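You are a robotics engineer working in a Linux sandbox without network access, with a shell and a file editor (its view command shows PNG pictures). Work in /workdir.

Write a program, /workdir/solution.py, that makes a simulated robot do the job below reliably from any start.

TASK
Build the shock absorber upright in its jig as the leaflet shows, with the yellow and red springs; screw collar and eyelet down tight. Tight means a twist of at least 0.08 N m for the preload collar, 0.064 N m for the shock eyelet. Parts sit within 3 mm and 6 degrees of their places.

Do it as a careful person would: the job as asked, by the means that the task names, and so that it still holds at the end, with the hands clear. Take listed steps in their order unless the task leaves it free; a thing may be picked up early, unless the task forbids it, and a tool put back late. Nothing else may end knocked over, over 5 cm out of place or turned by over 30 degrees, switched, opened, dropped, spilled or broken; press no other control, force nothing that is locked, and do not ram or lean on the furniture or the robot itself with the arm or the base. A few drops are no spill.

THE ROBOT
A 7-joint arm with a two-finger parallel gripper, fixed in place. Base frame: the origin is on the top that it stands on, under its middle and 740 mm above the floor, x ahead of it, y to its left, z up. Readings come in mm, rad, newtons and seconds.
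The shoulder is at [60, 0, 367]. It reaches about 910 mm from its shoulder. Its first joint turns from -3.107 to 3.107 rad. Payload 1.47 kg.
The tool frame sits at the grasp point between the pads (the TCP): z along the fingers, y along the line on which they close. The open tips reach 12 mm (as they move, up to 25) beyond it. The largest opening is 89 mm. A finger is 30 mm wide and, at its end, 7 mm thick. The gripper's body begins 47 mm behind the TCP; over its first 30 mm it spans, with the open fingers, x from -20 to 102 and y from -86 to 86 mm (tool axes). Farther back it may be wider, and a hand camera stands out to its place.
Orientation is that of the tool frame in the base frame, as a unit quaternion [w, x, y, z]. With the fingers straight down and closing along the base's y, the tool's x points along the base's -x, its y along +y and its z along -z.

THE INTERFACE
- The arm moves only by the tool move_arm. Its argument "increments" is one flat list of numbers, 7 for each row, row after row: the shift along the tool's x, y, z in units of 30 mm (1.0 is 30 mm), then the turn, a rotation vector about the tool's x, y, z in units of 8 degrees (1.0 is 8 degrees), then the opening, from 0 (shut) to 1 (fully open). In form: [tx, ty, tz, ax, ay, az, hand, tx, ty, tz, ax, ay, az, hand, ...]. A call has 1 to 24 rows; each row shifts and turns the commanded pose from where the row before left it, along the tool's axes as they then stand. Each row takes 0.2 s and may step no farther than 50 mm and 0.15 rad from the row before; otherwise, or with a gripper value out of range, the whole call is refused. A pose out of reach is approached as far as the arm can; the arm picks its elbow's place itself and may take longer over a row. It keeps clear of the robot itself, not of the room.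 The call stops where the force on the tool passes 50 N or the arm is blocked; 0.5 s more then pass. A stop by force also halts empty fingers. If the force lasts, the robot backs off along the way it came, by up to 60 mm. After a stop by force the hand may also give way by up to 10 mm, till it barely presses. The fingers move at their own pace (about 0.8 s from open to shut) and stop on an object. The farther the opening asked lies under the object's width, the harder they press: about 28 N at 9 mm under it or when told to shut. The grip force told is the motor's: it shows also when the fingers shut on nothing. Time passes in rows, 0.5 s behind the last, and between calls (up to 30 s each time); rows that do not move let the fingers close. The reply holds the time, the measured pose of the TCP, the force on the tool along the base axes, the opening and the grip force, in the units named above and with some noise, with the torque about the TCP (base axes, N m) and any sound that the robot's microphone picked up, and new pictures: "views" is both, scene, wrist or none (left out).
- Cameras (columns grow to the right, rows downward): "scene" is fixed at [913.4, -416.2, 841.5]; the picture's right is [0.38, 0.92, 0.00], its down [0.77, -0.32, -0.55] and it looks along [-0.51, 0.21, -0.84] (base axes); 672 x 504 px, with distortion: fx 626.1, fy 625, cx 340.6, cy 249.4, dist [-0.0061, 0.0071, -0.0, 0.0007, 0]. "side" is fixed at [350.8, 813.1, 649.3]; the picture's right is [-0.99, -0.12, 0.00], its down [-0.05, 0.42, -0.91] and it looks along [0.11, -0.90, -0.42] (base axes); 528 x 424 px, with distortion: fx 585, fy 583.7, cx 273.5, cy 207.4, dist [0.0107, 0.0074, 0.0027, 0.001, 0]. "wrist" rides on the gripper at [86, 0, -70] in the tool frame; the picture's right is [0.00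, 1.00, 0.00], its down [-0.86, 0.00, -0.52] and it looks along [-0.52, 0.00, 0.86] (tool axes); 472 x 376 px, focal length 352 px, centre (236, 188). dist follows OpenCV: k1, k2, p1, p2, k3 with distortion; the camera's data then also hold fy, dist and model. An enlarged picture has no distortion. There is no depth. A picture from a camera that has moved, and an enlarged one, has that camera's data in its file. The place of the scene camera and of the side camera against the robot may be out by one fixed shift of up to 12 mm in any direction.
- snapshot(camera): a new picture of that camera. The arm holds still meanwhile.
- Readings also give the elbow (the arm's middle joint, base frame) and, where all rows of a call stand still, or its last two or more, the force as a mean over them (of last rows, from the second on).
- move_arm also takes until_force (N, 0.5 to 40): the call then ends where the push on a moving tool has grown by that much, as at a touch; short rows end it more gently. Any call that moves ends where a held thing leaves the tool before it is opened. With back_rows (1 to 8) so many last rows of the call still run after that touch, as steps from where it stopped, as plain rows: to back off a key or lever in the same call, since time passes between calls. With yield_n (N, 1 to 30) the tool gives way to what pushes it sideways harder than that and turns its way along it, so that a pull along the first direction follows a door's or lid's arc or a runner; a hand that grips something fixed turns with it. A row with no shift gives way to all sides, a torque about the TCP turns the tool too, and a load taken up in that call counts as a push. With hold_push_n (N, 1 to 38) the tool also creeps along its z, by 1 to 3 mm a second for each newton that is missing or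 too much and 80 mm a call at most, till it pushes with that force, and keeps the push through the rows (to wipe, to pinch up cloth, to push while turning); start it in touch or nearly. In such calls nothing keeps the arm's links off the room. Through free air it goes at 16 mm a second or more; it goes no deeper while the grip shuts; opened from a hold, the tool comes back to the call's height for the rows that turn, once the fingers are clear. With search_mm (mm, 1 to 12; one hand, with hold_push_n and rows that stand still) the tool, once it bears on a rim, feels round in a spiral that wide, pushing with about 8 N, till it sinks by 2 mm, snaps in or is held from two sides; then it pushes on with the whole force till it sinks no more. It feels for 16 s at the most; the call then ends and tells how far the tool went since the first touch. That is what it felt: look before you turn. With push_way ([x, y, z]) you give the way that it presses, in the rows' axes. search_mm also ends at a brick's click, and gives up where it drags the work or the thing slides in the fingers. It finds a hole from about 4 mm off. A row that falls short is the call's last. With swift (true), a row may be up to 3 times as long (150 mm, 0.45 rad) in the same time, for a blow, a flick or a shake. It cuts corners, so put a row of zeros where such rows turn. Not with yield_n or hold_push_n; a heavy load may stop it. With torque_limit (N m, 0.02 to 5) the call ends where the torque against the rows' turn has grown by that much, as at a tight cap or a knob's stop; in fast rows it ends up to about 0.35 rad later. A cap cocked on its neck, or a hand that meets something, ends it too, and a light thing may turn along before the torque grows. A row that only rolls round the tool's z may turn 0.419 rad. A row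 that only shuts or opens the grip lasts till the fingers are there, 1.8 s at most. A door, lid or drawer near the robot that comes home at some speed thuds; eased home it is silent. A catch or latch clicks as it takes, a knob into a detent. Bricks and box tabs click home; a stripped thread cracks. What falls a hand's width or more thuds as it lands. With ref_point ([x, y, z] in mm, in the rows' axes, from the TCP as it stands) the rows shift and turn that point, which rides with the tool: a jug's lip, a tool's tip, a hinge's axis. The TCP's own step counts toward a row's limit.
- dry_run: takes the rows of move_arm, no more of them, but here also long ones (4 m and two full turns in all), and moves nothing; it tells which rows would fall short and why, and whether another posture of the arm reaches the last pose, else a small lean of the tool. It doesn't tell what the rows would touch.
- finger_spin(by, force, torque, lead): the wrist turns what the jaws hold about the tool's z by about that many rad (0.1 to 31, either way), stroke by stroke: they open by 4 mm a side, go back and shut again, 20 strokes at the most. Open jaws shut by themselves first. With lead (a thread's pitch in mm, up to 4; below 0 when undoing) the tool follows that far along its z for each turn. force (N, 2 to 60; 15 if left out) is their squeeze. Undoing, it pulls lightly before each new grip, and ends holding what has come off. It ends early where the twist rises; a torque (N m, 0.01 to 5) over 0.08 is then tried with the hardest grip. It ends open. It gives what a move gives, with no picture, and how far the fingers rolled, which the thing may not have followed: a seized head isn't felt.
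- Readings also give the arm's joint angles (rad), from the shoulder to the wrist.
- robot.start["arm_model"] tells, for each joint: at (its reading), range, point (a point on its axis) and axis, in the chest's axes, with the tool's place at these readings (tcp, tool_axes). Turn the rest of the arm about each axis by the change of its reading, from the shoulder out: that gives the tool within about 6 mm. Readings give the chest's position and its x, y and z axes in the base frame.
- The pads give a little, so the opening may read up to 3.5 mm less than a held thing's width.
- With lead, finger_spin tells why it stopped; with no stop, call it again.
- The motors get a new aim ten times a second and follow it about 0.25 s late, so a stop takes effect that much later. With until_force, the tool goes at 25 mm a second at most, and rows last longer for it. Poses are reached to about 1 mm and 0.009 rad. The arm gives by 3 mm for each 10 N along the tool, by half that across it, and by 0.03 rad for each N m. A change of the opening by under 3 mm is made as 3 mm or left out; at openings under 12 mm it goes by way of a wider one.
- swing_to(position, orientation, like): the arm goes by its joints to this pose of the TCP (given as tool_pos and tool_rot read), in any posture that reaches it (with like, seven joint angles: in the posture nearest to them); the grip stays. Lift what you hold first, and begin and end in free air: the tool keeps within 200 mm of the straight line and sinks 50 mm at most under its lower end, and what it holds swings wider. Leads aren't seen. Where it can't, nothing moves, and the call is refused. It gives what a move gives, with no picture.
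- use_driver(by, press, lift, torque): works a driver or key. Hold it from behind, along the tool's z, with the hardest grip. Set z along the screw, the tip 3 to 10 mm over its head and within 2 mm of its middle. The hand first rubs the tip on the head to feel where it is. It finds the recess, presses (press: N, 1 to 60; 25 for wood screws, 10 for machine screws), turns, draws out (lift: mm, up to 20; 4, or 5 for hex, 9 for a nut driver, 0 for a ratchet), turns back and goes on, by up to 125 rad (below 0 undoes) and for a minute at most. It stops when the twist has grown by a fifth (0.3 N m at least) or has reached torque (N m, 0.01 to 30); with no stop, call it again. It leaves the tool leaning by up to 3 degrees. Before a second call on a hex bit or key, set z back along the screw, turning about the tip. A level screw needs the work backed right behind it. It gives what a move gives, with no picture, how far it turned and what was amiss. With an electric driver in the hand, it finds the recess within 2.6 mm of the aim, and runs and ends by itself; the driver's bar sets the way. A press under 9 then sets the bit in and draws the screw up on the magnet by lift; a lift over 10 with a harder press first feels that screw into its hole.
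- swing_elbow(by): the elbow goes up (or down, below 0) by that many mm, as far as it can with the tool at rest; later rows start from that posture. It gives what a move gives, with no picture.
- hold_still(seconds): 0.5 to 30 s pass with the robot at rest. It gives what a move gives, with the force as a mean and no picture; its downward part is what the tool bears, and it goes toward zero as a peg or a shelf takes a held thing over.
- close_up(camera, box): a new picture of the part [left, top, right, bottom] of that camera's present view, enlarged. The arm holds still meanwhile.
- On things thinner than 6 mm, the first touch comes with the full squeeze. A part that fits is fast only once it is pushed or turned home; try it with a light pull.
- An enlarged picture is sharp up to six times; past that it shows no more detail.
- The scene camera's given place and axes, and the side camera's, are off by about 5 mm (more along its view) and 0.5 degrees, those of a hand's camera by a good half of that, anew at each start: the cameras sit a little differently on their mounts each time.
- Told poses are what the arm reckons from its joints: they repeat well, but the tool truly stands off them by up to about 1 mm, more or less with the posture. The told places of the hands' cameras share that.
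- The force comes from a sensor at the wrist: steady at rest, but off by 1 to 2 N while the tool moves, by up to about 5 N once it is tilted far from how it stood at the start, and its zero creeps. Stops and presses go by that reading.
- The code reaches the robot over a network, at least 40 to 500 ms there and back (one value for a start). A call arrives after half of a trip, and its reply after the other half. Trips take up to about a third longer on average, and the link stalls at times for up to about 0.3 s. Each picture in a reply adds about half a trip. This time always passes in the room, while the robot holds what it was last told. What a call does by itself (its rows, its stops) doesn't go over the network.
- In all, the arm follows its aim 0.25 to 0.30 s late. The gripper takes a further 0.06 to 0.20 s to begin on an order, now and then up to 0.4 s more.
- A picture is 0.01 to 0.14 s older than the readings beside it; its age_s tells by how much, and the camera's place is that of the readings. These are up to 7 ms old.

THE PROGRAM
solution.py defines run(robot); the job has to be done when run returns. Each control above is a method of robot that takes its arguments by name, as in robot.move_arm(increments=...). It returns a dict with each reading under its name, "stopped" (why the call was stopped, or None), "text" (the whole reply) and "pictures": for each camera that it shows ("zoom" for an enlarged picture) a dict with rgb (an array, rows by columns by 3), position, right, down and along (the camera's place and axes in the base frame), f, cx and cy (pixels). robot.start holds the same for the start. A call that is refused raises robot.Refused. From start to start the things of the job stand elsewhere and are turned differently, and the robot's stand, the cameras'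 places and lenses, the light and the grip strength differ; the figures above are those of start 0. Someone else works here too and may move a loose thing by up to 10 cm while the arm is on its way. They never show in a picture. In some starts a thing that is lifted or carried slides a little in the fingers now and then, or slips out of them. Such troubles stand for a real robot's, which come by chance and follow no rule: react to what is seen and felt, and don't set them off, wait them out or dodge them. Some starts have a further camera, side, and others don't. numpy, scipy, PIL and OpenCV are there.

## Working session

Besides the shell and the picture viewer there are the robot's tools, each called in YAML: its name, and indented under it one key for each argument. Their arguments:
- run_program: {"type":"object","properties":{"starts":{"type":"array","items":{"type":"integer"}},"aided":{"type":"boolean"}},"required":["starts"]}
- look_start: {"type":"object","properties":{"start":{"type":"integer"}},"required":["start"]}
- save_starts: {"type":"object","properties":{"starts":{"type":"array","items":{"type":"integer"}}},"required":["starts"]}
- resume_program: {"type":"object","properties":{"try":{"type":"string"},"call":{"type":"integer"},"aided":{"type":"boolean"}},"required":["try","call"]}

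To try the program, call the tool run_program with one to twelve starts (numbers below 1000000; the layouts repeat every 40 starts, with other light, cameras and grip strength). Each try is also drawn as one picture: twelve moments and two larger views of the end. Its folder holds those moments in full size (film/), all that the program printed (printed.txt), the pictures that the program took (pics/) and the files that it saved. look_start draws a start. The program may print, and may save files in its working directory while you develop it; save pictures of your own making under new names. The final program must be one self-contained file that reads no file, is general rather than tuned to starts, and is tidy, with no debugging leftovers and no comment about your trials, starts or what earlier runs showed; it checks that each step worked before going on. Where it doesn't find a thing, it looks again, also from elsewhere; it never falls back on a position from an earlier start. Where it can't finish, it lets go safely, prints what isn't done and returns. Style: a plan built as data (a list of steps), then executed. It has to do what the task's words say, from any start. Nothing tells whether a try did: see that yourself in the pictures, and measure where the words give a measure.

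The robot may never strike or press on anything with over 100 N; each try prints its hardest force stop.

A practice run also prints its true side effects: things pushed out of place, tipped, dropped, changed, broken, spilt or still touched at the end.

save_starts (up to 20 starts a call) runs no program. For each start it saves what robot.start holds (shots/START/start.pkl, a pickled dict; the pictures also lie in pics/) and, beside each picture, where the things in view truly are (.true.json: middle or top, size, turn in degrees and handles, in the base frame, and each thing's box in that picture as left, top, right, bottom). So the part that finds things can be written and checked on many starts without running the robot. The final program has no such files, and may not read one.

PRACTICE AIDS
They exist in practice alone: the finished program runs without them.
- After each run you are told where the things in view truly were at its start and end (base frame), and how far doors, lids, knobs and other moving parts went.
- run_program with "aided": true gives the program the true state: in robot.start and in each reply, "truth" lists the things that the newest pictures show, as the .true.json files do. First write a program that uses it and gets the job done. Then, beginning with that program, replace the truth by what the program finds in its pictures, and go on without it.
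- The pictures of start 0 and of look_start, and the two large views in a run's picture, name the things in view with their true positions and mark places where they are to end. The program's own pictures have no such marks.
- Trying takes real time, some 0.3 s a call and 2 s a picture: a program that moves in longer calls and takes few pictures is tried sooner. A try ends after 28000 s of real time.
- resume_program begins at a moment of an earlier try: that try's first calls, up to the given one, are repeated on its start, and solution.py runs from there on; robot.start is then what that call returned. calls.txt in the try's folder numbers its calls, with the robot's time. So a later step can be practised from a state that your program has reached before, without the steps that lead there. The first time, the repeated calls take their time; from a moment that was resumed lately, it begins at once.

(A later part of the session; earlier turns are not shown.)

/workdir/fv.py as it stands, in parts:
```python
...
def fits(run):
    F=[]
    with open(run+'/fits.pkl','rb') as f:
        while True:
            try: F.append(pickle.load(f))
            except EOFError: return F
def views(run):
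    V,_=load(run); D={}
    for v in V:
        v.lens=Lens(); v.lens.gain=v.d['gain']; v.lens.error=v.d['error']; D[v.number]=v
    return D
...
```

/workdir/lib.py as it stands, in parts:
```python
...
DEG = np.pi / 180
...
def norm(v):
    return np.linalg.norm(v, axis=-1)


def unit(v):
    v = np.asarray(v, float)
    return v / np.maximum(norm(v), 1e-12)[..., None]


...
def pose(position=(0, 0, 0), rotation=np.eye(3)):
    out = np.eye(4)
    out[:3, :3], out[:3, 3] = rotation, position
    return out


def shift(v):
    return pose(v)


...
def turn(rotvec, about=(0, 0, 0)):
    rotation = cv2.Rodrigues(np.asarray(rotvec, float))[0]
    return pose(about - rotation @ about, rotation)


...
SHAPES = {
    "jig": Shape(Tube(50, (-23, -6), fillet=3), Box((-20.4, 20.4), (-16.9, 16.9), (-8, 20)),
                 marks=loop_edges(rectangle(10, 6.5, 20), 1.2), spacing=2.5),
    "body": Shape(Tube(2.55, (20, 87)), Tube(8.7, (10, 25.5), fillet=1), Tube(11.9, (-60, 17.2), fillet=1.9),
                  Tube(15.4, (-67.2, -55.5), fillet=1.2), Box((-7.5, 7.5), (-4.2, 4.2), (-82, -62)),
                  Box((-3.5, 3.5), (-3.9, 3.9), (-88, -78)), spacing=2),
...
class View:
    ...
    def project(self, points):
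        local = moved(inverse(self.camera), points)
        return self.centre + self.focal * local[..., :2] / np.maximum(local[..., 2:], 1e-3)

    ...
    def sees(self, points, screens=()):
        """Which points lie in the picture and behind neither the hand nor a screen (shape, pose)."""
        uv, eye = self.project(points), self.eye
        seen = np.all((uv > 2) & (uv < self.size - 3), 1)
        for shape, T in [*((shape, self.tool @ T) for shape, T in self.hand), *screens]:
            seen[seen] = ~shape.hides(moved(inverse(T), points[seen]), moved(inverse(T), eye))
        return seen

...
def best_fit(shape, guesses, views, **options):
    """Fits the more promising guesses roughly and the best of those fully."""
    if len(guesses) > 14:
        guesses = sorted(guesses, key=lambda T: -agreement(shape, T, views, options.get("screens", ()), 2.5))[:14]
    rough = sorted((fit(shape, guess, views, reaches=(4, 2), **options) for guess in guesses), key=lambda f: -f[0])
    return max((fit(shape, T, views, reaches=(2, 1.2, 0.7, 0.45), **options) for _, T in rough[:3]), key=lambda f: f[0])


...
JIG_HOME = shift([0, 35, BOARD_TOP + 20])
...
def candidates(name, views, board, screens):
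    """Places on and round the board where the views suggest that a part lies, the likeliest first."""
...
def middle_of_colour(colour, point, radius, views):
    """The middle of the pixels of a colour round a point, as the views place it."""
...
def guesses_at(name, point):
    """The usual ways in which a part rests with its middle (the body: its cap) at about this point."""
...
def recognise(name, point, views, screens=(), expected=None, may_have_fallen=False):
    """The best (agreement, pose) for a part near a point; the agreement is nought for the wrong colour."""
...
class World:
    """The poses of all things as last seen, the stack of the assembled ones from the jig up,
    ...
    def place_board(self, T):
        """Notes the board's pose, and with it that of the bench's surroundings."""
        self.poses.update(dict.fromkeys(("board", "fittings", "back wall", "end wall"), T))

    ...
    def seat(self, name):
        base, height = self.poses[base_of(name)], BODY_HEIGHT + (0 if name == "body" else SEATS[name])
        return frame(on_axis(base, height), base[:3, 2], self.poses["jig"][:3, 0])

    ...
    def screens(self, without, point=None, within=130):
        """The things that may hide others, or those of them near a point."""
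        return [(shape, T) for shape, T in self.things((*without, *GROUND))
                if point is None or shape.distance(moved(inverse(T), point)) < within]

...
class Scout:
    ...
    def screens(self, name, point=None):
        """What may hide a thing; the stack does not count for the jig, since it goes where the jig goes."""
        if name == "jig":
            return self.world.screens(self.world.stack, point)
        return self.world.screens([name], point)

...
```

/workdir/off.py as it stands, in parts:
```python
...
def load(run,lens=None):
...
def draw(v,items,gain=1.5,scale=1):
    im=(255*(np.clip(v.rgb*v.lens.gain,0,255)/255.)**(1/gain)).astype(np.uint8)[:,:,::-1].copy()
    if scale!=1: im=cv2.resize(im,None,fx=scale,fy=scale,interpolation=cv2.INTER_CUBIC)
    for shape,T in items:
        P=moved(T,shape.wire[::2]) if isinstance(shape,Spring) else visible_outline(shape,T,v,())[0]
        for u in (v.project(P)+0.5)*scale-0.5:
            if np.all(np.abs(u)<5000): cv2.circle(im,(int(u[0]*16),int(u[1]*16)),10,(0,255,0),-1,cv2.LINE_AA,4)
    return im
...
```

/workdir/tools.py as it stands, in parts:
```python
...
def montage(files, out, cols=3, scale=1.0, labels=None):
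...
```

```bash
cd /workdir && grep -n -E "view .* confirm:eyelet" runs/042_start160/log.txt | tail -2; grep -E "rec eyelet" runs/042_start160/log.txt | tail -1;  grep -E "view .* confirm:eyelet" runs/042_start173/log.txt | awk '($1>1337 && $1<1350) || ($1>1619 && $1<1631)'; cat fv.py
```

```text
1477:1592.5    view 222 confirm:eyelet
1480:1596.8    view 223 confirm:eyelet
1596.8  rec eyelet 0.82 [231.1, -416.6, 15.2] ax[0.869, -0.103, -0.483] yaw119.9 2.1s  TRUE [232.0, -416.0, 15.0] tilt118 yaw120.0
1337.8    view 171 confirm:eyelet
1345.0    view 172 confirm:eyelet
1348.9    view 173 confirm:eyelet
1625.5    view 216 confirm:eyelet
1629.7    view 217 confirm:eyelet
"""fv.py run pattern [first count]: draws logged fits on their views."""
import sys; sys.path.insert(0,'.')
from off import *
import re
def fits(run):
    F=[]
    with open(run+'/fits.pkl','rb') as f:
        while True:
            try: F.append(pickle.load(f))
            except EOFError: return F
def views(run):
    V,_=load(run); D={}
    for v in V:
        v.lens=Lens(); v.lens.gain=v.d['gain']; v.lens.error=v.d['error']; D[v.number]=v
    return D
if __name__=='__main__':
    run='runs/'+sys.argv[1]; D=views(run); F=[f for f in fits(run) if re.search(sys.argv[2],'%s %s %s %.1f'%(f['kind'],f['name'],f['tag'],f['clock']))]
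    a=int(sys.argv[3]) if len(sys.argv)>3 else 0; n=int(sys.argv[4]) if len(sys.argv)>4 else 8
    ims,labs=[],[]
    for f in F[a:a+n]:
        for k in f['views']:
            v=D[k].from_hand() if f['hand'] else D[k]
            ims.append(draw(v,[(SHAPES[f['name']],f['T'])],1.8)); labs.append('%.0f %s %.2f v%d'%(f['clock'],f['name'],f['score'],k))
    ims,labs=ims[:12],labs[:12]
    montage(ims,'tmp/m.png',min(4,len(ims)),0.8 if len(ims)>3 else 1,labs)
```

```bash
cd /workdir && cat > tmp/v1.py <<'EOF'
import sys; sys.path.insert(0,'.')
from fv import *
A=views('runs/042_start160'); B=views('runs/042_start173')
ims=[draw(v,[],1.8) for v in (A[222],A[223],B[172],B[173],B[216],B[217])]
montage(ims,'tmp/m.png',3,0.8,['160a','160b','173a','173b','173c','173d'])
pickle.dump([B[k] for k in (172,173,216,217)],open('tmp/v173.pkl','wb'))
EOF
python3 tmp/v1.py
```

```text
(no output)
```

View /workdir/tmp/m.png

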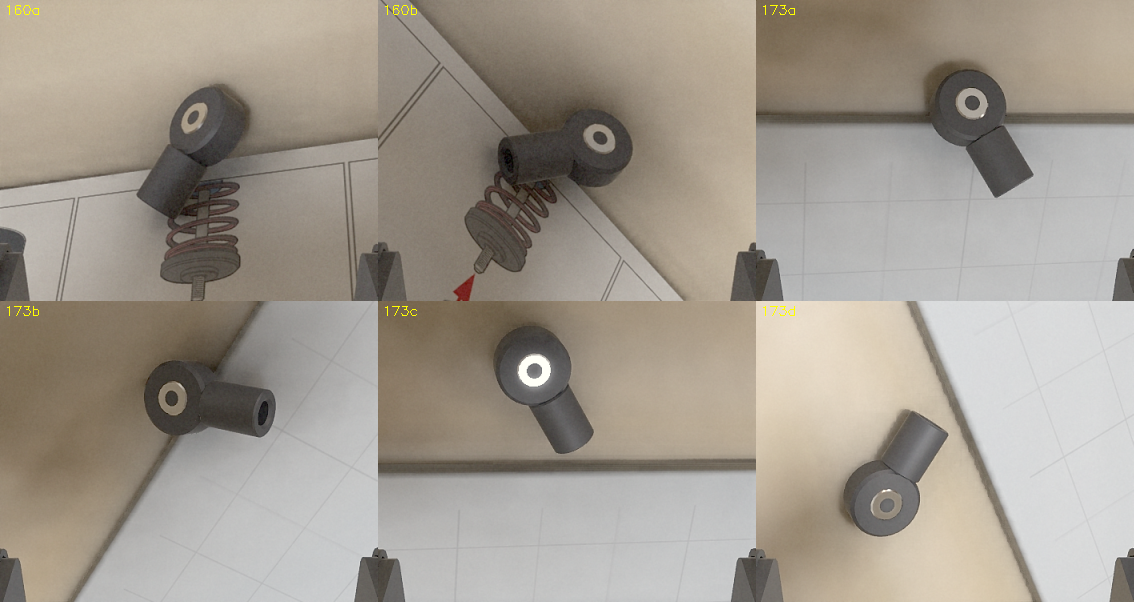

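```bash
cd /workdir && cat > tmp/t9.py <<'EOF'
import sys; sys.path.insert(0,'.')
from off import *
V=pickle.load(open('tmp/v173.pkl','rb'))
for vs,p,t in ((V[:2],[562.8,-38,22.4],[551,-40,14]),(V[2:],[521.8,-52.5,20.9],[527,-66,6])):
    p=np.array(p); m=middle_of_colour('dark',p,norm(SHAPES['eyelet'].high)+5,vs); print(m.round(1),t)
    s,T=recognise('eyelet',m,vs,(),None,True); print('%.2f'%s,T[:3,3].round(1),T[:3,2].round(2))
EOF
python3 tmp/t9.py; cat > tmp/t10.py <<'EOF'
# how far does the middle of the dark pixels lie from the fitted pose, over logged close looks?
import sys; sys.path.insert(0,'.')
from fv import *
import signal; signal.alarm(500)
rng=np.random.default_rng(0); out={'eyelet':[],'cup':[]}
for r in sorted(glob.glob('runs/042_*')):
    D=views(r)
    for f in fits(r):
        if f['kind']=='rec' and f['name'] in out and f['tag'].startswith('confirm') and f['score']>0.75 and f['T'][2,3]<60:
            vs=[D[k] for k in f['views']]; p=f['T'][:3,3]+unit(rng.normal(size=3))*12
            m=middle_of_colour('dark',p,norm(SHAPES[f['name']].high)+5,vs); out[f['name']].append(round(float(norm(m-f['T'][:3,3])),1))
for k,v in out.items(): print(k,sorted(v))
EOF
python3 tmp/t10.py
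```

```text
[558.  -34.1  -0.7] [551, -40, 14]
0.47 [554.3 -37.1   4.9] [ 0.29 -0.96 -0.04]
[525.9 -58.3   3.2] [527, -66, 6]
0.90 [526.5 -65.1   6.7] [ 0.53 -0.84 -0.08]
eyelet [0.2, 0.8, 1.3, 1.4, 2.6, 2.8, 2.9, 2.9, 3.1, 3.2, 3.6, 3.9, 4.0, 4.2, 4.4, 4.4, 4.7, 4.8, 5.5, 6.0, 7.3, 7.5, 7.7, 8.2, 10.2, 10.3, 10.7, 10.8, 11.0, 11.2, 11.4, 11.6, 11.8, 12.2, 12.6, 12.7, 13.0, 13.2, 13.7, 13.8, 14.2, 14.3, 14.8, 14.8, 14.9, 15.1, 15.7, 16.0, 16.2, 16.2, 16.6, 17.3, 17.5, 17.5, 17.6, 18.1, 18.7, 18.8, 19.0, 20.7, 21.3, 21.7, 22.9, 23.9, 24.1, 25.6, 27.1]
cup [3.5, 3.5, 4.3, 5.2, 6.4, 7.6, 8.4, 9.7, 12.2, 14.3, 18.1, 18.1, 20.5, 20.6, 20.7]
```

```bash
cd /workdir && cat > tmp/t9.py <<'EOF'
import sys; sys.path.insert(0,'.')
from fv import *
D=views('runs/042_start173'); B=shift([450,110,0])@turn(np.pi*Z)
for last,close,t in ((170,(172,173),[551,-40,14]),(214,(216,217),[527,-66,6])):
    W=[D[k] for k in range(last-6,last+1) if D[k].tag.startswith('survey')]
    C=[c for c in candidates('eyelet',W,B,[]) if norm(c-t)<40]; print(len(W),np.round(C,1),t)
    for c in C:
        s,T=recognise('eyelet',c,[D[k] for k in close],(),None,True); print('%.2f'%s,T[:3,3].round(1),T[:3,2].round(2))
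        t0=time.time()
        G=[shift(o)@g for g in guesses_at('eyelet',c) for o in itertools.product((-8,0,8),(-8,0,8),(-6,2))]
        s,T=best_fit(SHAPES['eyelet'],G,[D[k] for k in close]); print(' grid %.2f'%s,T[:3,3].round(1),T[:3,2].round(2),'%.1fs'%(time.time()-t0))
EOF
python3 tmp/t9.py
```

```text
6 [[518. -26.  12.]] [551, -40, 14]
0.00 [519.4 -33.9  27. ] [ 0.87 -0.19 -0.45]
 grid 0.31 [521.2 -35.2  14.7] [-0.96 -0.09  0.25] 1.9s
6 [] [527, -66, 6]
```

```bash
cd /workdir && cat > tmp/t9.py <<'EOF'
import sys; sys.path.insert(0,'.')
from fv import *
D=views('runs/042_start173'); B=shift([450,110,0])@turn(np.pi*Z)
w=World(); w.place_board(B); P=w.poses; P['jig']=B@JIG_HOME; P['body']=w.seat('body'); P['green spring']=pose([240,50,43])
for n in ('collar','yellow spring','coupler','red spring','cup'): P[n]=w.seat(n)
P['leaflet']=shift([357,-215,0])@turn(169*DEG*Z)@shift([0,-70,0])
ims=[]
for last,close,t in ((170,(172,173),[551,-40,14]),(214,(216,217),[527,-66,6])):
    W=[D[k] for k in range(last-6,last+1) if D[k].tag.startswith('survey')]
    C=candidates('eyelet',W,B,w.screens(['eyelet'])); print(len(W),np.round(C,1).tolist(),t)
    for c in C:
        if norm(c-t)>30: continue
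        s,T=recognise('eyelet',c,[D[k] for k in close],(),None,True); print('%.2f'%s,T[:3,3].round(1),T[:3,2].round(2))
        t0=time.time()
        G=[shift(o)@g for g in guesses_at('eyelet',c) for o in itertools.product((-8,0,8),(-8,0,8),(-6,2))]
        s,T=best_fit(SHAPES['eyelet'],G,[D[k] for k in close]); print(' grid %.2f'%s,T[:3,3].round(1),T[:3,2].round(2),'%.1fs'%(time.time()-t0))
EOF
python3 tmp/t9.py
```

```text
6 [[292.0, -124.0, 12.0], [370.0, -134.0, 12.0], [528.0, -170.0, 12.0], [452.0, -148.0, 12.0]] [551, -40, 14]
6 [[290.0, -122.0, 12.0], [370.0, -134.0, 12.0], [528.0, -170.0, 12.0], [452.0, -148.0, 12.0]] [527, -66, 6]
```

```bash
cd /workdir && cat > tmp/t9.py <<'EOF'
import sys; sys.path.insert(0,'.')
from fv import *
D=views('runs/042_start173')
for last,close,c,t in ((170,(172,173),[562.8,-38,22.4],[551,-40,14]),(214,(216,217),[521.8,-52.5,20.9],[527,-66,6])):
    c=np.array(c); t0=time.time()
    W=[D[k] for k in range(last-6,last+1) if D[k].tag.startswith('survey')]
    W=sorted([v for v in W if v.sees(c[None])[0]],key=lambda v:norm(v.project(c)-v.centre))[:3]
    for vs in ([D[k] for k in close],W):
        G=[shift(o)@g for g in guesses_at('eyelet',np.array([*c[:2],10])) for o in itertools.product((-10,0,10),(-10,0,10),(-4,4))]
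        s,T=best_fit(SHAPES['eyelet'],G,vs); print(len(vs),' grid %.2f'%s,T[:3,3].round(1),T[:3,2].round(2),t,'%.1fs'%(time.time()-t0))
EOF
python3 tmp/t9.py
```

```text
2  grid 0.90 [550.3 -40.   14.8] [ 0.47 -0.68 -0.56] [551, -40, 14] 2.0s
1  grid 0.93 [545.  -50.7   0.9] [0.92 0.34 0.21] [551, -40, 14] 2.9s
2  grid 0.69 [530.6 -63.9   6.5] [ 0.04 -1.   -0.07] [527, -66, 6] 2.0s
1  grid 0.82 [527.1 -68.2  -1.2] [ 0.55 -0.84 -0.04] [527, -66, 6] 2.8s
```

```bash
cd /workdir && wc -l src/*.py && cat src/90_plan.py && cat src/80_worker.py
```

```text
  108 src/10_geometry.py
  173 src/20_shapes.py
   69 src/25_models.py
  232 src/30_vision.py
  203 src/35_search.py
   55 src/40_kinematics.py
  113 src/45_world.py
  259 src/50_arm.py
  198 src/60_scout.py
  108 src/70_grips.py
  392 src/80_worker.py
   51 src/90_plan.py
 1961 total
# ---------------------------------------------------------------- the plan

@dataclass(frozen=True)
class Step:
    text: str
    action: str
    arguments: tuple = ()


PLAN = [
    Step("find the kit's board", "scout.find_bench"),
    Step("check the wrist camera against the jig", "scout.calibrate_camera"),
    Step("find the parts", "scout.survey"),
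    Step("stand the body in the jig", "assemble", ("body",)),
    Step("put the preload collar on", "assemble", ("collar",)),
    Step("screw the preload collar down tight", "tighten", ("collar", 0.08)),
    Step("put the yellow spring on", "assemble", ("yellow spring",)),
    Step("put the spring coupler on", "assemble", ("coupler",)),
    Step("put the red spring on", "assemble", ("red spring",)),
    Step("put the spring cup on", "assemble", ("cup",)),
    Step("see how the jig is turned", "scout.measure_jig"),
    Step("put the eyelet on", "assemble", ("eyelet",)),
    Step("screw the eyelet down tight", "tighten", ("eyelet", 0.064)),
    Step("take the hand away", "stand_clear"),
]
# So many mishaps in a row, with no step gained, end the work.
PATIENCE = 7


def run(robot):
    worker, done, mishap = Worker(robot), set(), None
    furthest = in_a_row = 0
    while in_a_row < PATIENCE:
        try:
            if mishap:
                worker.recover(mishap)
                done = {step for step in done if worker.still_holds(step)}
            for step in PLAN:
                if step not in done:
                    operator.attrgetter(step.action)(worker)(*step.arguments)
                    done.add(step)
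            print("The shock absorber is built.")
            return
        except Exception as trouble:
            print(f"Trouble: {trouble}.")
            mishap = trouble
        in_a_row = 1 if len(done) > furthest else in_a_row + 1
        furthest = max(furthest, len(done))
        worker.stand_clear()
    print("Not done: " + "; ".join(step.text for step in PLAN if step not in done) + ".")
# ---------------------------------------------------------------- choosing grips

class Planner:
    """Works out the ways in which the hand can grip, seat, set down and turn the parts."""

    def __init__(self, arm, world):
        self.arm, self.world = arm, world

    def clear(self, options, opening, without, least):
        """The options whose paths leave the hand room; the tighter ones are made dearer."""
        if not options:
            return []
        poses = np.array([option.path for option in options])
        room = self.world.hand_clearance(poses.reshape(-1, 4, 4), opening, without, enough=10.0)
        room = room.reshape(poses.shape[:2]).min(1)
        return [replace(option, cost=option.cost + 0.1 * (10 - spare)) for option, spare in zip(options, room) if spare >= least]

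    def ways_to_seat(self, name, in_hand, width):
        """Ways to bring a held part down on its seat; the detail is the part's turn on the seat."""
        seat, to_tool = self.world.seat(name), inverse(in_hand)
        heights = np.linspace(way_on(name) + 25, -1, 5)
        options = [Option(0, [seat @ shift(height * Z) @ spin @ to_tool for height in heights], spin)
                   for spin in symmetries(name) if (spin @ to_tool)[2, 2] < 0.3]
        return self.clear(options, width + 12, [name], 0.5)

    def free_spots(self, name):
        """Places on the board with much room round them and within easy reach."""
        grid = flat_poses(np.arange(-230, 231, 20), np.arange(-100, 101, 20), [0.0])[:, :3, 3] + BOARD_TOP * Z
        spots = moved(self.world.poses["board"], grid)
        room = self.world.clearance(spots[:, None] + [[0, 0, 12], [0, 0, 70]], np.zeros(2), [name, *GROUND], 110.0)
        return spots[np.argsort(np.abs(norm(spots[:, :2]) - 470) / 8 - room)[[0, 6]]]

    def ways_to_set_down(self, name, in_hand, width):
        """Ways to set a held part down on a free spot, as nearly upright (or flat) as the grip allows."""
        points, options = moved(in_hand, SHAPES[name].surface(3)), []
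        for spot, lean, bearing in itertools.product(self.free_spots(name), range(-60, 61, 4), range(0, 360, 45)):
            tool = frame(spot, -Z, heading(bearing * DEG)) @ turn(lean * DEG * Y)
            part, placed = tool @ in_hand, moved(tool, points)
            tool = shift([*(spot - part[:3, 3])[:2], BOARD_TOP - placed[:, 2].min()]) @ tool
            amiss = angle_between(part[:3, 1 if name == "eyelet" else 2], Z)
            if name in (*REVERSIBLE, "eyelet"):
                amiss = min(amiss, np.pi - amiss)
            if name in ("body", *SPRINGS):
                amiss = min(abs(amiss - np.pi / 2) + 0.1, amiss if name in REVERSIBLE else np.inf)
            elif name == "collar" and amiss > 68 * DEG:
                amiss = 68 * DEG + abs(amiss - np.pi / 2)
            options.append(Option(4 * amiss + abs(lean) / 200, [raised_by(tool, 75), raised_by(tool, 15), tool]))
        options.sort(key=lambda option: option.cost)
        for first in range(0, len(options), 48):
            batch = self.clear(options[first:first + 48], width + 14, [name], 0.3)
            if batch:
                return batch
        return []

    def lift_for(self, name):
        """How far a part has to be lifted to be clear of what is round it."""
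        if self.world.is_on_the_stack(name):
            return max(75, way_on(name) - self.world.seating_error(name)[1] + 15)
        return 75

    def ways_to_come_down(self, name, grip):
        """Ways to come down on a part with a grip; the detail is the grip and the opening to come with."""
        world, part = self.world, self.world.poses[name]
        if grip.level and not (name == "body" and world.is_on_the_stack(name)):
            part = frame(part[:3, 3], part[:3, 2], Z)
        tools = np.array([part @ spin @ grip.tool for spin in symmetries(name)])
        tools = tools[tools[:, 2, 2] < -0.4]
        things = [other for other in world.poses if other not in GROUND]
        tools = tools[world.hand_clearance(tools, grip.width, things, enough=2.0) > 0.7]
        found, heights = [], (self.lift_for(name), 45, 14, 0)
        for margin, slanted, extra in ((16, False, 0), (8, False, 0.6), (16, True, 0.8), (8, True, 1.4)):
            opening = grip.width + margin
            options = [Option(grip.cost + extra + 0.8 * abs(tool[2, 1]),
                              [shift(h * (-tool[:3, 2] if slanted else Z)) @ tool for h in heights], (grip, opening))
                       for tool in tools[world.hand_clearance(tools, opening, things, enough=2.0) > 0.7]]
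            found += self.clear(options, opening, [name, *GROUND], 1.0)
            if len(found) > len(tools) / 3:
                break
        return found

    def way_out(self, name, tool, width):
        """A shift by which the gripped part can be lifted without brushing anything, or None."""
        if self.world.is_on_the_stack(name):
            return self.lift_for(name) * self.world.seat(name)[:3, 2]
        load = moved(inverse(tool) @ self.world.poses[name], SHAPES[name].surface(6))
        for way in [Z, *(Z + slope * heading(bearing * DEG) for slope in (0.5, 1.2) for bearing in range(0, 360, 45))]:
            tools = [shift(height * way) @ tool for height in (14, 26, 40, 55, 75)]
            if self.world.hand_clearance(tools, width, [name], load, 3.0).min() > (0.5 if way is Z else 2.5):
                return 75 * way
        return None

    def ways_to_grip(self, name, ways_onward):
        """Good ways to grip a part from which `ways_onward` can go on, with the cost of that added."""
        found, best = [], np.inf
        for grip in sorted(GRIPS[name], key=lambda grip: grip.cost):
            if grip.cost > best - 0.9:
                break
            options = [option for option in self.arm.rank(self.ways_to_come_down(name, grip))[:8]
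                       if self.way_out(name, option.path[-1], grip.width) is not None]
            if options:
                in_hand = inverse(options[0].path[-1]) @ self.world.poses[name]
                for onward in self.arm.rank(ways_onward(name, in_hand, grip.width))[:1]:
                    found += [replace(option, cost=option.cost + onward.cost) for option in options]
                    best = min(best, options[0].cost + onward.cost)
        return sorted(found, key=lambda option: option.cost)[:30]

    def ways_to_turn(self, name):
        """Clockwise strokes round a threaded part's axis; the detail is that axis and the stroke's angle."""
        thread = THREADS[name]
        way = heading(yaw_of(self.world.poses["jig"]) - PAD_GIVE)
        axis = frame(on_axis(self.world.poses[name], BODY_HEIGHT + thread.grip_height), Z, way)
        options = []
        for lean, stroke, spin in itertools.product(thread.leans, thread.strokes, symmetries(name)):
            poses = [axis @ turn(angle * DEG * Z) @ spin @ grip_pose(lean, 0, 0, 16) for angle in np.linspace(0, stroke, 9)]
            cost = abs(lean - thread.leans[0]) / 25 + (thread.strokes[0] - stroke) / 50
            options.append(Option(cost, [poses[0] @ shift(-60 * Z), poses[0] @ shift(-25 * Z), *poses], (axis, stroke)))
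        options.sort(key=lambda option: option.cost)
        for first in range(0, len(options), 96):
            batch = self.clear(options[first:first + 96], thread.opening, [name], 2.5)
            if self.arm.rank(batch):
                return batch
        raise NoWay(f"there is no room to turn the {name}")


# ---------------------------------------------------------------- handling

# Offsets at which a part is tried on its seat, one after the other: along the camera's line of sight, and across it.
NUDGES = [(0, 0), (0, 0), (1, 0), (-1, 0), (0, 1), (0, -1), (2, 0), (-2, 0), (1, 1), (-1, -1), (-1, 1), (1, -1), (3, 0), (-3, 0)]


class Worker:
    """Picks the parts up, puts them on the stack and screws them down."""

    def __init__(self, robot):
        self.world = World()
        self.arm = Arm(robot, self.world)
        self.scout = Scout(robot, self.arm, self.world)
        self.planner = Planner(self.arm, self.world)

    def pick(self, name, options):
        arm, shape, planned = self.arm, SHAPES[name], self.world.poses[name]
        if not options:
            raise NoWay(f"there is no room to grip the {name}")
        arm.set_opening(max(option.detail[1] for option in options))
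        option = arm.enter(options)
        grip, opening = option.detail
        way_out = self.planner.way_out(name, option.path[-1], grip.width)
        arm.set_opening(opening)
        view = arm.picture(planned[:3, 3], norm(shape.high[1:]) + 14)
        score, part = fit(shape, planned, [view], (2, 2, 0.02, 1e-3, 1e-3, 1e-3), screens=self.scout.screens(name, planned[:3, 3]))
        if score < SURE - 0.15 or gap(part, planned)[0] > 5:
            raise Moved(f"the {name} is no longer where it was")
        above, _, near, goal = (part @ inverse(planned) @ T for T in option.path)
        self.scout.handled.add(name)
        if arm.go(near, step=5, until_force=7) or arm.go(goal, step=2, until_force=7):
            if gap(arm.tool, goal)[0] > 2:
                arm.go(above)
                raise Trouble(f"the fingers met something on the way to the {name}")
        arm.set_opening(0)
        if abs(arm.width - grip.width + 1) > 4:
            arm.set_opening(opening)
            arm.go(above)
            raise Trouble(f"the fingers did not close on the {name} as they should")
        in_hand = inverse(arm.tool) @ part
        in_hand[1, 3] -= (inverse(arm.tool) @ goal @ [0, 0, 18, 1])[1]
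        del self.world.poses[name]
        arm.carry(name, in_hand)
        arm.go_freely(shift(12 * unit(way_out)) @ goal, step=4)
        arm.go_freely(shift(way_out) @ goal, step=15)
        self.measure_in_hand()

    def measure_in_hand(self):
        """Sees how the part sits between the fingers, where it may have slid or swung."""
        name, in_hand = self.arm.load
        shape = SHAPES[name]
        view = self.arm.picture(moved(self.arm.tool, in_hand[:3, 3]), norm(shape.high[1:]) + 10).from_hand()
        sight = frame(view.eye, in_hand[:3, 3] - view.eye)[:3, :3]
        screens = [(other, inverse(self.arm.tool) @ T) for other, T in self.world.screens([], self.arm.tool[:3, 3], 60)]
        score, T = fit(shape, in_hand, [view], (2, 0.5, 0.2, 0.02, 0.1, 0.02), sight, (2, 1.2, 0.7, 0.45), screens)
        slides = [shift([x, 0, z]) @ turn(angle * DEG * Y, 18 * Z) @ in_hand
                  for x in (-8, -4, 0, 4, 8) for z in (-4, 0, 4, 8) for angle in (-24, -12, 0, 12, 24)]
        slid_score, slid = best_fit(shape, slides, [view], freedom=(5, 0.7, 5, 0.04, 0.3, 0.04), screens=screens)
        if slid_score > score + 0.07:
            score, T = slid_score, slid
        if score < SURE - 0.15:
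            raise Trouble(f"the {name} does not sit in the fingers as it should")
        self.arm.carry(name, T)

    def let_go(self, opening):
        name, in_hand = self.arm.load
        self.world.poses[name] = self.arm.tool @ in_hand
        self.arm.carry(None)
        self.arm.set_opening(opening)

    def set_down(self):
        """Sets the held part down on a free spot of the board."""
        arm, width = self.arm, self.arm.width
        above, near, goal = arm.enter(self.planner.ways_to_set_down(*arm.load, width)).path
        if not arm.go(near, step=5, until_force=5):
            arm.go(raised_by(goal, -2), step=2, until_force=4)
        self.let_go(width + 14)
        arm.go_freely(above, step=15)

    def measure_base(self, name):
        """Measures the jig or the body from either side of the pose that the hand is in."""
        arm, world, base, middle = self.arm, self.world, base_of(name), self.arm.aim
        shape, guess = SHAPES[base], frame(world.poses[base][:3, 3], Z, world.poses["jig"][:3, 0])
        way_down = moved(guess, [shape.high[2] * Z, max(SEATS[name] + SHAPES[name].low[2] - 12, -20) * Z])
        views, screens = [], world.screens([base], guess[:3, 3], 60)
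        sideways, cup_seat = unit(middle[:3, 1] * [1, 1, 0]), guess @ shift(SEATS["cup"] * Z)

        def merit(tool):
            view = arm.view_from(tool)
            in_view = visible_outline(shape, guess, view, screens)[2].sum()
            if name == "eyelet":
                in_view = np.sqrt(in_view * visible_outline(SHAPES["cup"], cup_seat, view, ())[2].sum())
            return in_view * (200 + abs((tool - middle)[:3, 3] @ sideways)) / (1 + 4 * gap(tool, middle)[1])

        for side in (1, -1):
            stations = [shift(side * aside * sideways + back * np.cross(sideways, Z) + up * Z) @ middle @ turn(dip * DEG * Y)
                        for aside, up in ((50, 10), (30, 0)) for back in (-40, -20, 0, 20, 40) for dip in (0, 30)]
            stations = sorted((T for T, spare in zip(stations, arm.room_at(stations)) if spare > 8), key=merit, reverse=True)
            station = next((T for T in stations if arm.reaches([middle, T])), middle)
            arm.go_freely(middle, station, station)
            views.append(arm.picture(way_down, 55 if base == "jig" else 28))
        arm.go_freely(middle)
        if name == "eyelet":
            # Only the rod's tip shows by now; the cup round it tells where to expect it.
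            score, cup = best_fit(SHAPES["cup"], shifted(cup_seat), views, freedom=(5, 5, 2, 0.02, 0.02, 1e-3))
            guess = shift((cup - cup_seat)[:3, 3]) @ guess
            T = fit(shape, guess, views, (0.6, 0.6, 0.2, 1e-3, 1e-3, 1e-3), reaches=(1, 0.7, 0.45), screens=[(SHAPES["cup"], cup)])[1]
        else:
            freedom = (10, 10, 1, 1e-3, 1e-3, 1) if base == "jig" else (5, 5, 0.3, 0.01, 0.01, 1e-3)
            score, T = best_fit(shape, shifted(guess), views, freedom=freedom, screens=screens)
        if score < SURE - 0.1:
            raise Moved(f"the {base} is no longer where it was")
        world.move(base, T)

    def put_on(self, name):
        """Lowers the held part on to its seat by feel, trying again a little aside where it catches."""
        arm, world, width = self.arm, self.world, self.arm.width
        spin = arm.enter(self.planner.ways_to_seat(*arm.load, width)).detail
        self.measure_base(name)
        step, force, nudge = TOUCH.get(name, (2.5, 5, 0.7))

        def tool_at(height, aside=(0, 0, 0)):
            return shift(aside) @ world.seat(name) @ shift(height * Z) @ spin @ inverse(arm.load[1])

        entry = start = way_on(name) + 4
        arm.go_freely(tool_at(entry + 10))
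        self.measure_in_hand()
        arm.go_freely(tool_at(entry + 3))
        ahead = unit(np.cross(arm.tool[:3, 1], Z))
        # A part that has slid down in the fingers seems higher than it is; well on, it may be let go all the same.
        well_on, lowest = min(12, way_on(name) - 2.7), np.inf
        for count, (u, v) in enumerate(NUDGES):
            aside = nudge * (u * ahead + v * np.cross(Z, ahead))
            arm.go_freely(tool_at(start, aside), step=3)
            arm.go(tool_at(-4.5, aside), step=step, until_force=force)
            height = (inverse(world.seat(name)) @ arm.tool @ arm.load[1])[2, 3]
            if height < 1.8 or (count >= 5 and height < min(well_on, lowest + 1)):
                break
            start, lowest = min(entry, height + 4), min(lowest, height)
            arm.go_freely(raised_by(arm.aim, start - height), step=3)
            self.measure_in_hand()
        above = shift((entry + 20 - height) * world.seat(name)[:3, 2]) @ arm.aim
        if height >= well_on:
            arm.go_freely(above, step=8)
            raise Trouble(f"the {name} does not go down on to its seat")
        if name == "eyelet" and height < -2.8:
            arm.go_freely(above, step=8)
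            raise Moved("the rod is not where it was seen")
        self.let_go(width + 13)
        arm.go_freely(above, step=15)
        arm.set_opening(FULL_OPENING)

    def fetch(self, name):
        """Picks a part up in a grip that can seat it, first laying it elsewhere if there is none."""
        for _ in range(3):
            options = self.planner.ways_to_grip(name, self.planner.ways_to_seat)
            if options:
                return self.pick(name, options)
            self.pick(name, self.planner.ways_to_grip(name, self.planner.ways_to_set_down))
            self.set_down()
            self.scout.locate(name)
        raise NoWay(f"there is no grip by which the {name} can be put on")

    def assemble(self, name):
        """Puts a part on the stack and checks that it sits there."""
        if not self.arm.load:
            self.scout.locate(name)
            if not self.world.is_seated(name):
                self.scout.check_springs(name, "jig")
                self.fetch(name)
        if self.arm.load:
            self.put_on(name)
            self.scout.locate(name)
        if not self.world.is_seated(name):
            raise Trouble(f"the {name} does not sit as it should")
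        self.world.stack.append(name)
        self.world.turned.pop(name, None)

    def twist(self, axis):
        """The torque that the hand feels about an axis, against a clockwise turn."""
        lever = (self.arm.tool - axis)[:3, 3] / 1000
        return (self.arm.torque + np.cross(lever, self.arm.force)) @ axis[:3, 2]

    def screw_down(self, name, torque):
        """Turns a part in strokes till it resists with this torque. Tells whether it came to that."""
        arm, turned, thread = self.arm, self.world.turned, THREADS[name]
        full = 360 * TRAVEL[name] / thread.pitch
        arm.set_opening(thread.opening)
        option = arm.enter(self.planner.ways_to_turn(name))
        axis, stroke = option.detail
        end = option.path[2]

        def sweep(start, stop):
            """Turns the hand between two places of the stroke, given in degrees before its end."""
            angles = np.linspace(start, stop, int(np.ceil(abs(stop - start) / 7.5)) + 1)[1:]
            stopped = arm.go(*(raised_by(axis, thread.pitch * a / 360) @ turn(a * DEG * Z) @ inverse(axis) @ end for a in angles))
            if stopped or gap(arm.aim, arm.tool)[1] > 4 * DEG:
                raise Trouble(f"the hand could not follow the {name} round")

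        if arm.go(end, step=5, until_force=7):
            arm.go(option.path[0])
            raise Trouble(f"the fingers met something on the way to the {name}")
        # The sensor's zero depends on how the hand is turned, so it is noted along an empty stroke.
        angles = np.arange(0, stroke + 1, thread.piece)
        idle = [self.twist(axis)]
        for start, stop in zip(angles, angles[1:]):
            sweep(start, stop)
            idle.append(self.twist(axis))
        angle = stroke
        regrip = stroke if name == "collar" else min(20 + (yaw_of(inverse(axis) @ self.world.poses[name]) / DEG - 20) % 180, stroke)
        twist = firm = 0
        limit = max(turned.setdefault(name, 0), full) + 400
        while firm < thread.readings and turned[name] < limit:
            sweep(angle, regrip)
            arm.aim = halfway(arm.aim, arm.tool)
            angle, regrip = regrip, stroke
            creep = self.twist(axis) - np.interp(angle, angles, idle)
            arm.set_opening(0)
            if abs(arm.width - thread.width) > 4:
                break
            while angle > 0 and twist < HARD_STOP and (name == "eyelet" or firm < thread.readings):
                step = min(angle, 5 if twist > thread.near or -40 <= turned[name] - full < 120 else thread.piece)
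                sweep(angle, angle - step)
                angle, turned[name] = angle - step, turned[name] + step
                twist = self.twist(axis) - creep - np.interp(angle, angles, idle)
                firm = thread.readings if twist >= HARD_STOP else (firm + 1) * (twist > torque)
            arm.set_opening(thread.opening)
        arm.set_opening(thread.opening)
        arm.go_freely(arm.aim @ shift(-60 * Z), step=15)
        arm.set_opening(FULL_OPENING)
        return firm >= thread.readings

    def tighten(self, name, torque):
        """Screws a part down with well over the torque asked, and checks that it went all the way."""
        world = self.world
        self.scout.check_springs("jig")
        resisted = self.screw_down(name, 2.2 * torque)
        self.scout.locate(name)
        if not resisted or not world.is_seated(name) or world.seating_error(name)[1] > 1.5 - TRAVEL[name]:
            raise Trouble(f"the {name} is not screwed down tight")
        world.tight.add(name)

    def stand_clear(self):
        """Sets down what the hand still holds and lifts the hand well above the work."""
        if self.arm.load:
            self.arm.rise_to(300)
            self.set_down()
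        self.arm.rise_to(330)

    def recover(self, trouble):
        """After a mishap: frees the hand, unless only the stack has moved, and looks at everything afresh."""
        self.arm.go(*[self.arm.aim] * 3)
        if self.arm.load and not isinstance(trouble, Moved):
            self.stand_clear()
        if not self.arm.load:
            self.arm.set_opening(max(self.arm.opening, 50))
        self.arm.rise_to(260)
        if self.scout.calibrated:
            self.scout.survey()

    def still_holds(self, step):
        """Whether what a step achieved is still so."""
        if step.action == "scout.measure_jig":
            return "eyelet" in self.world.stack
        names = {"assemble": self.world.stack, "tighten": self.world.tight}.get(step.action)
        return names is None or step.arguments[0] in names
```

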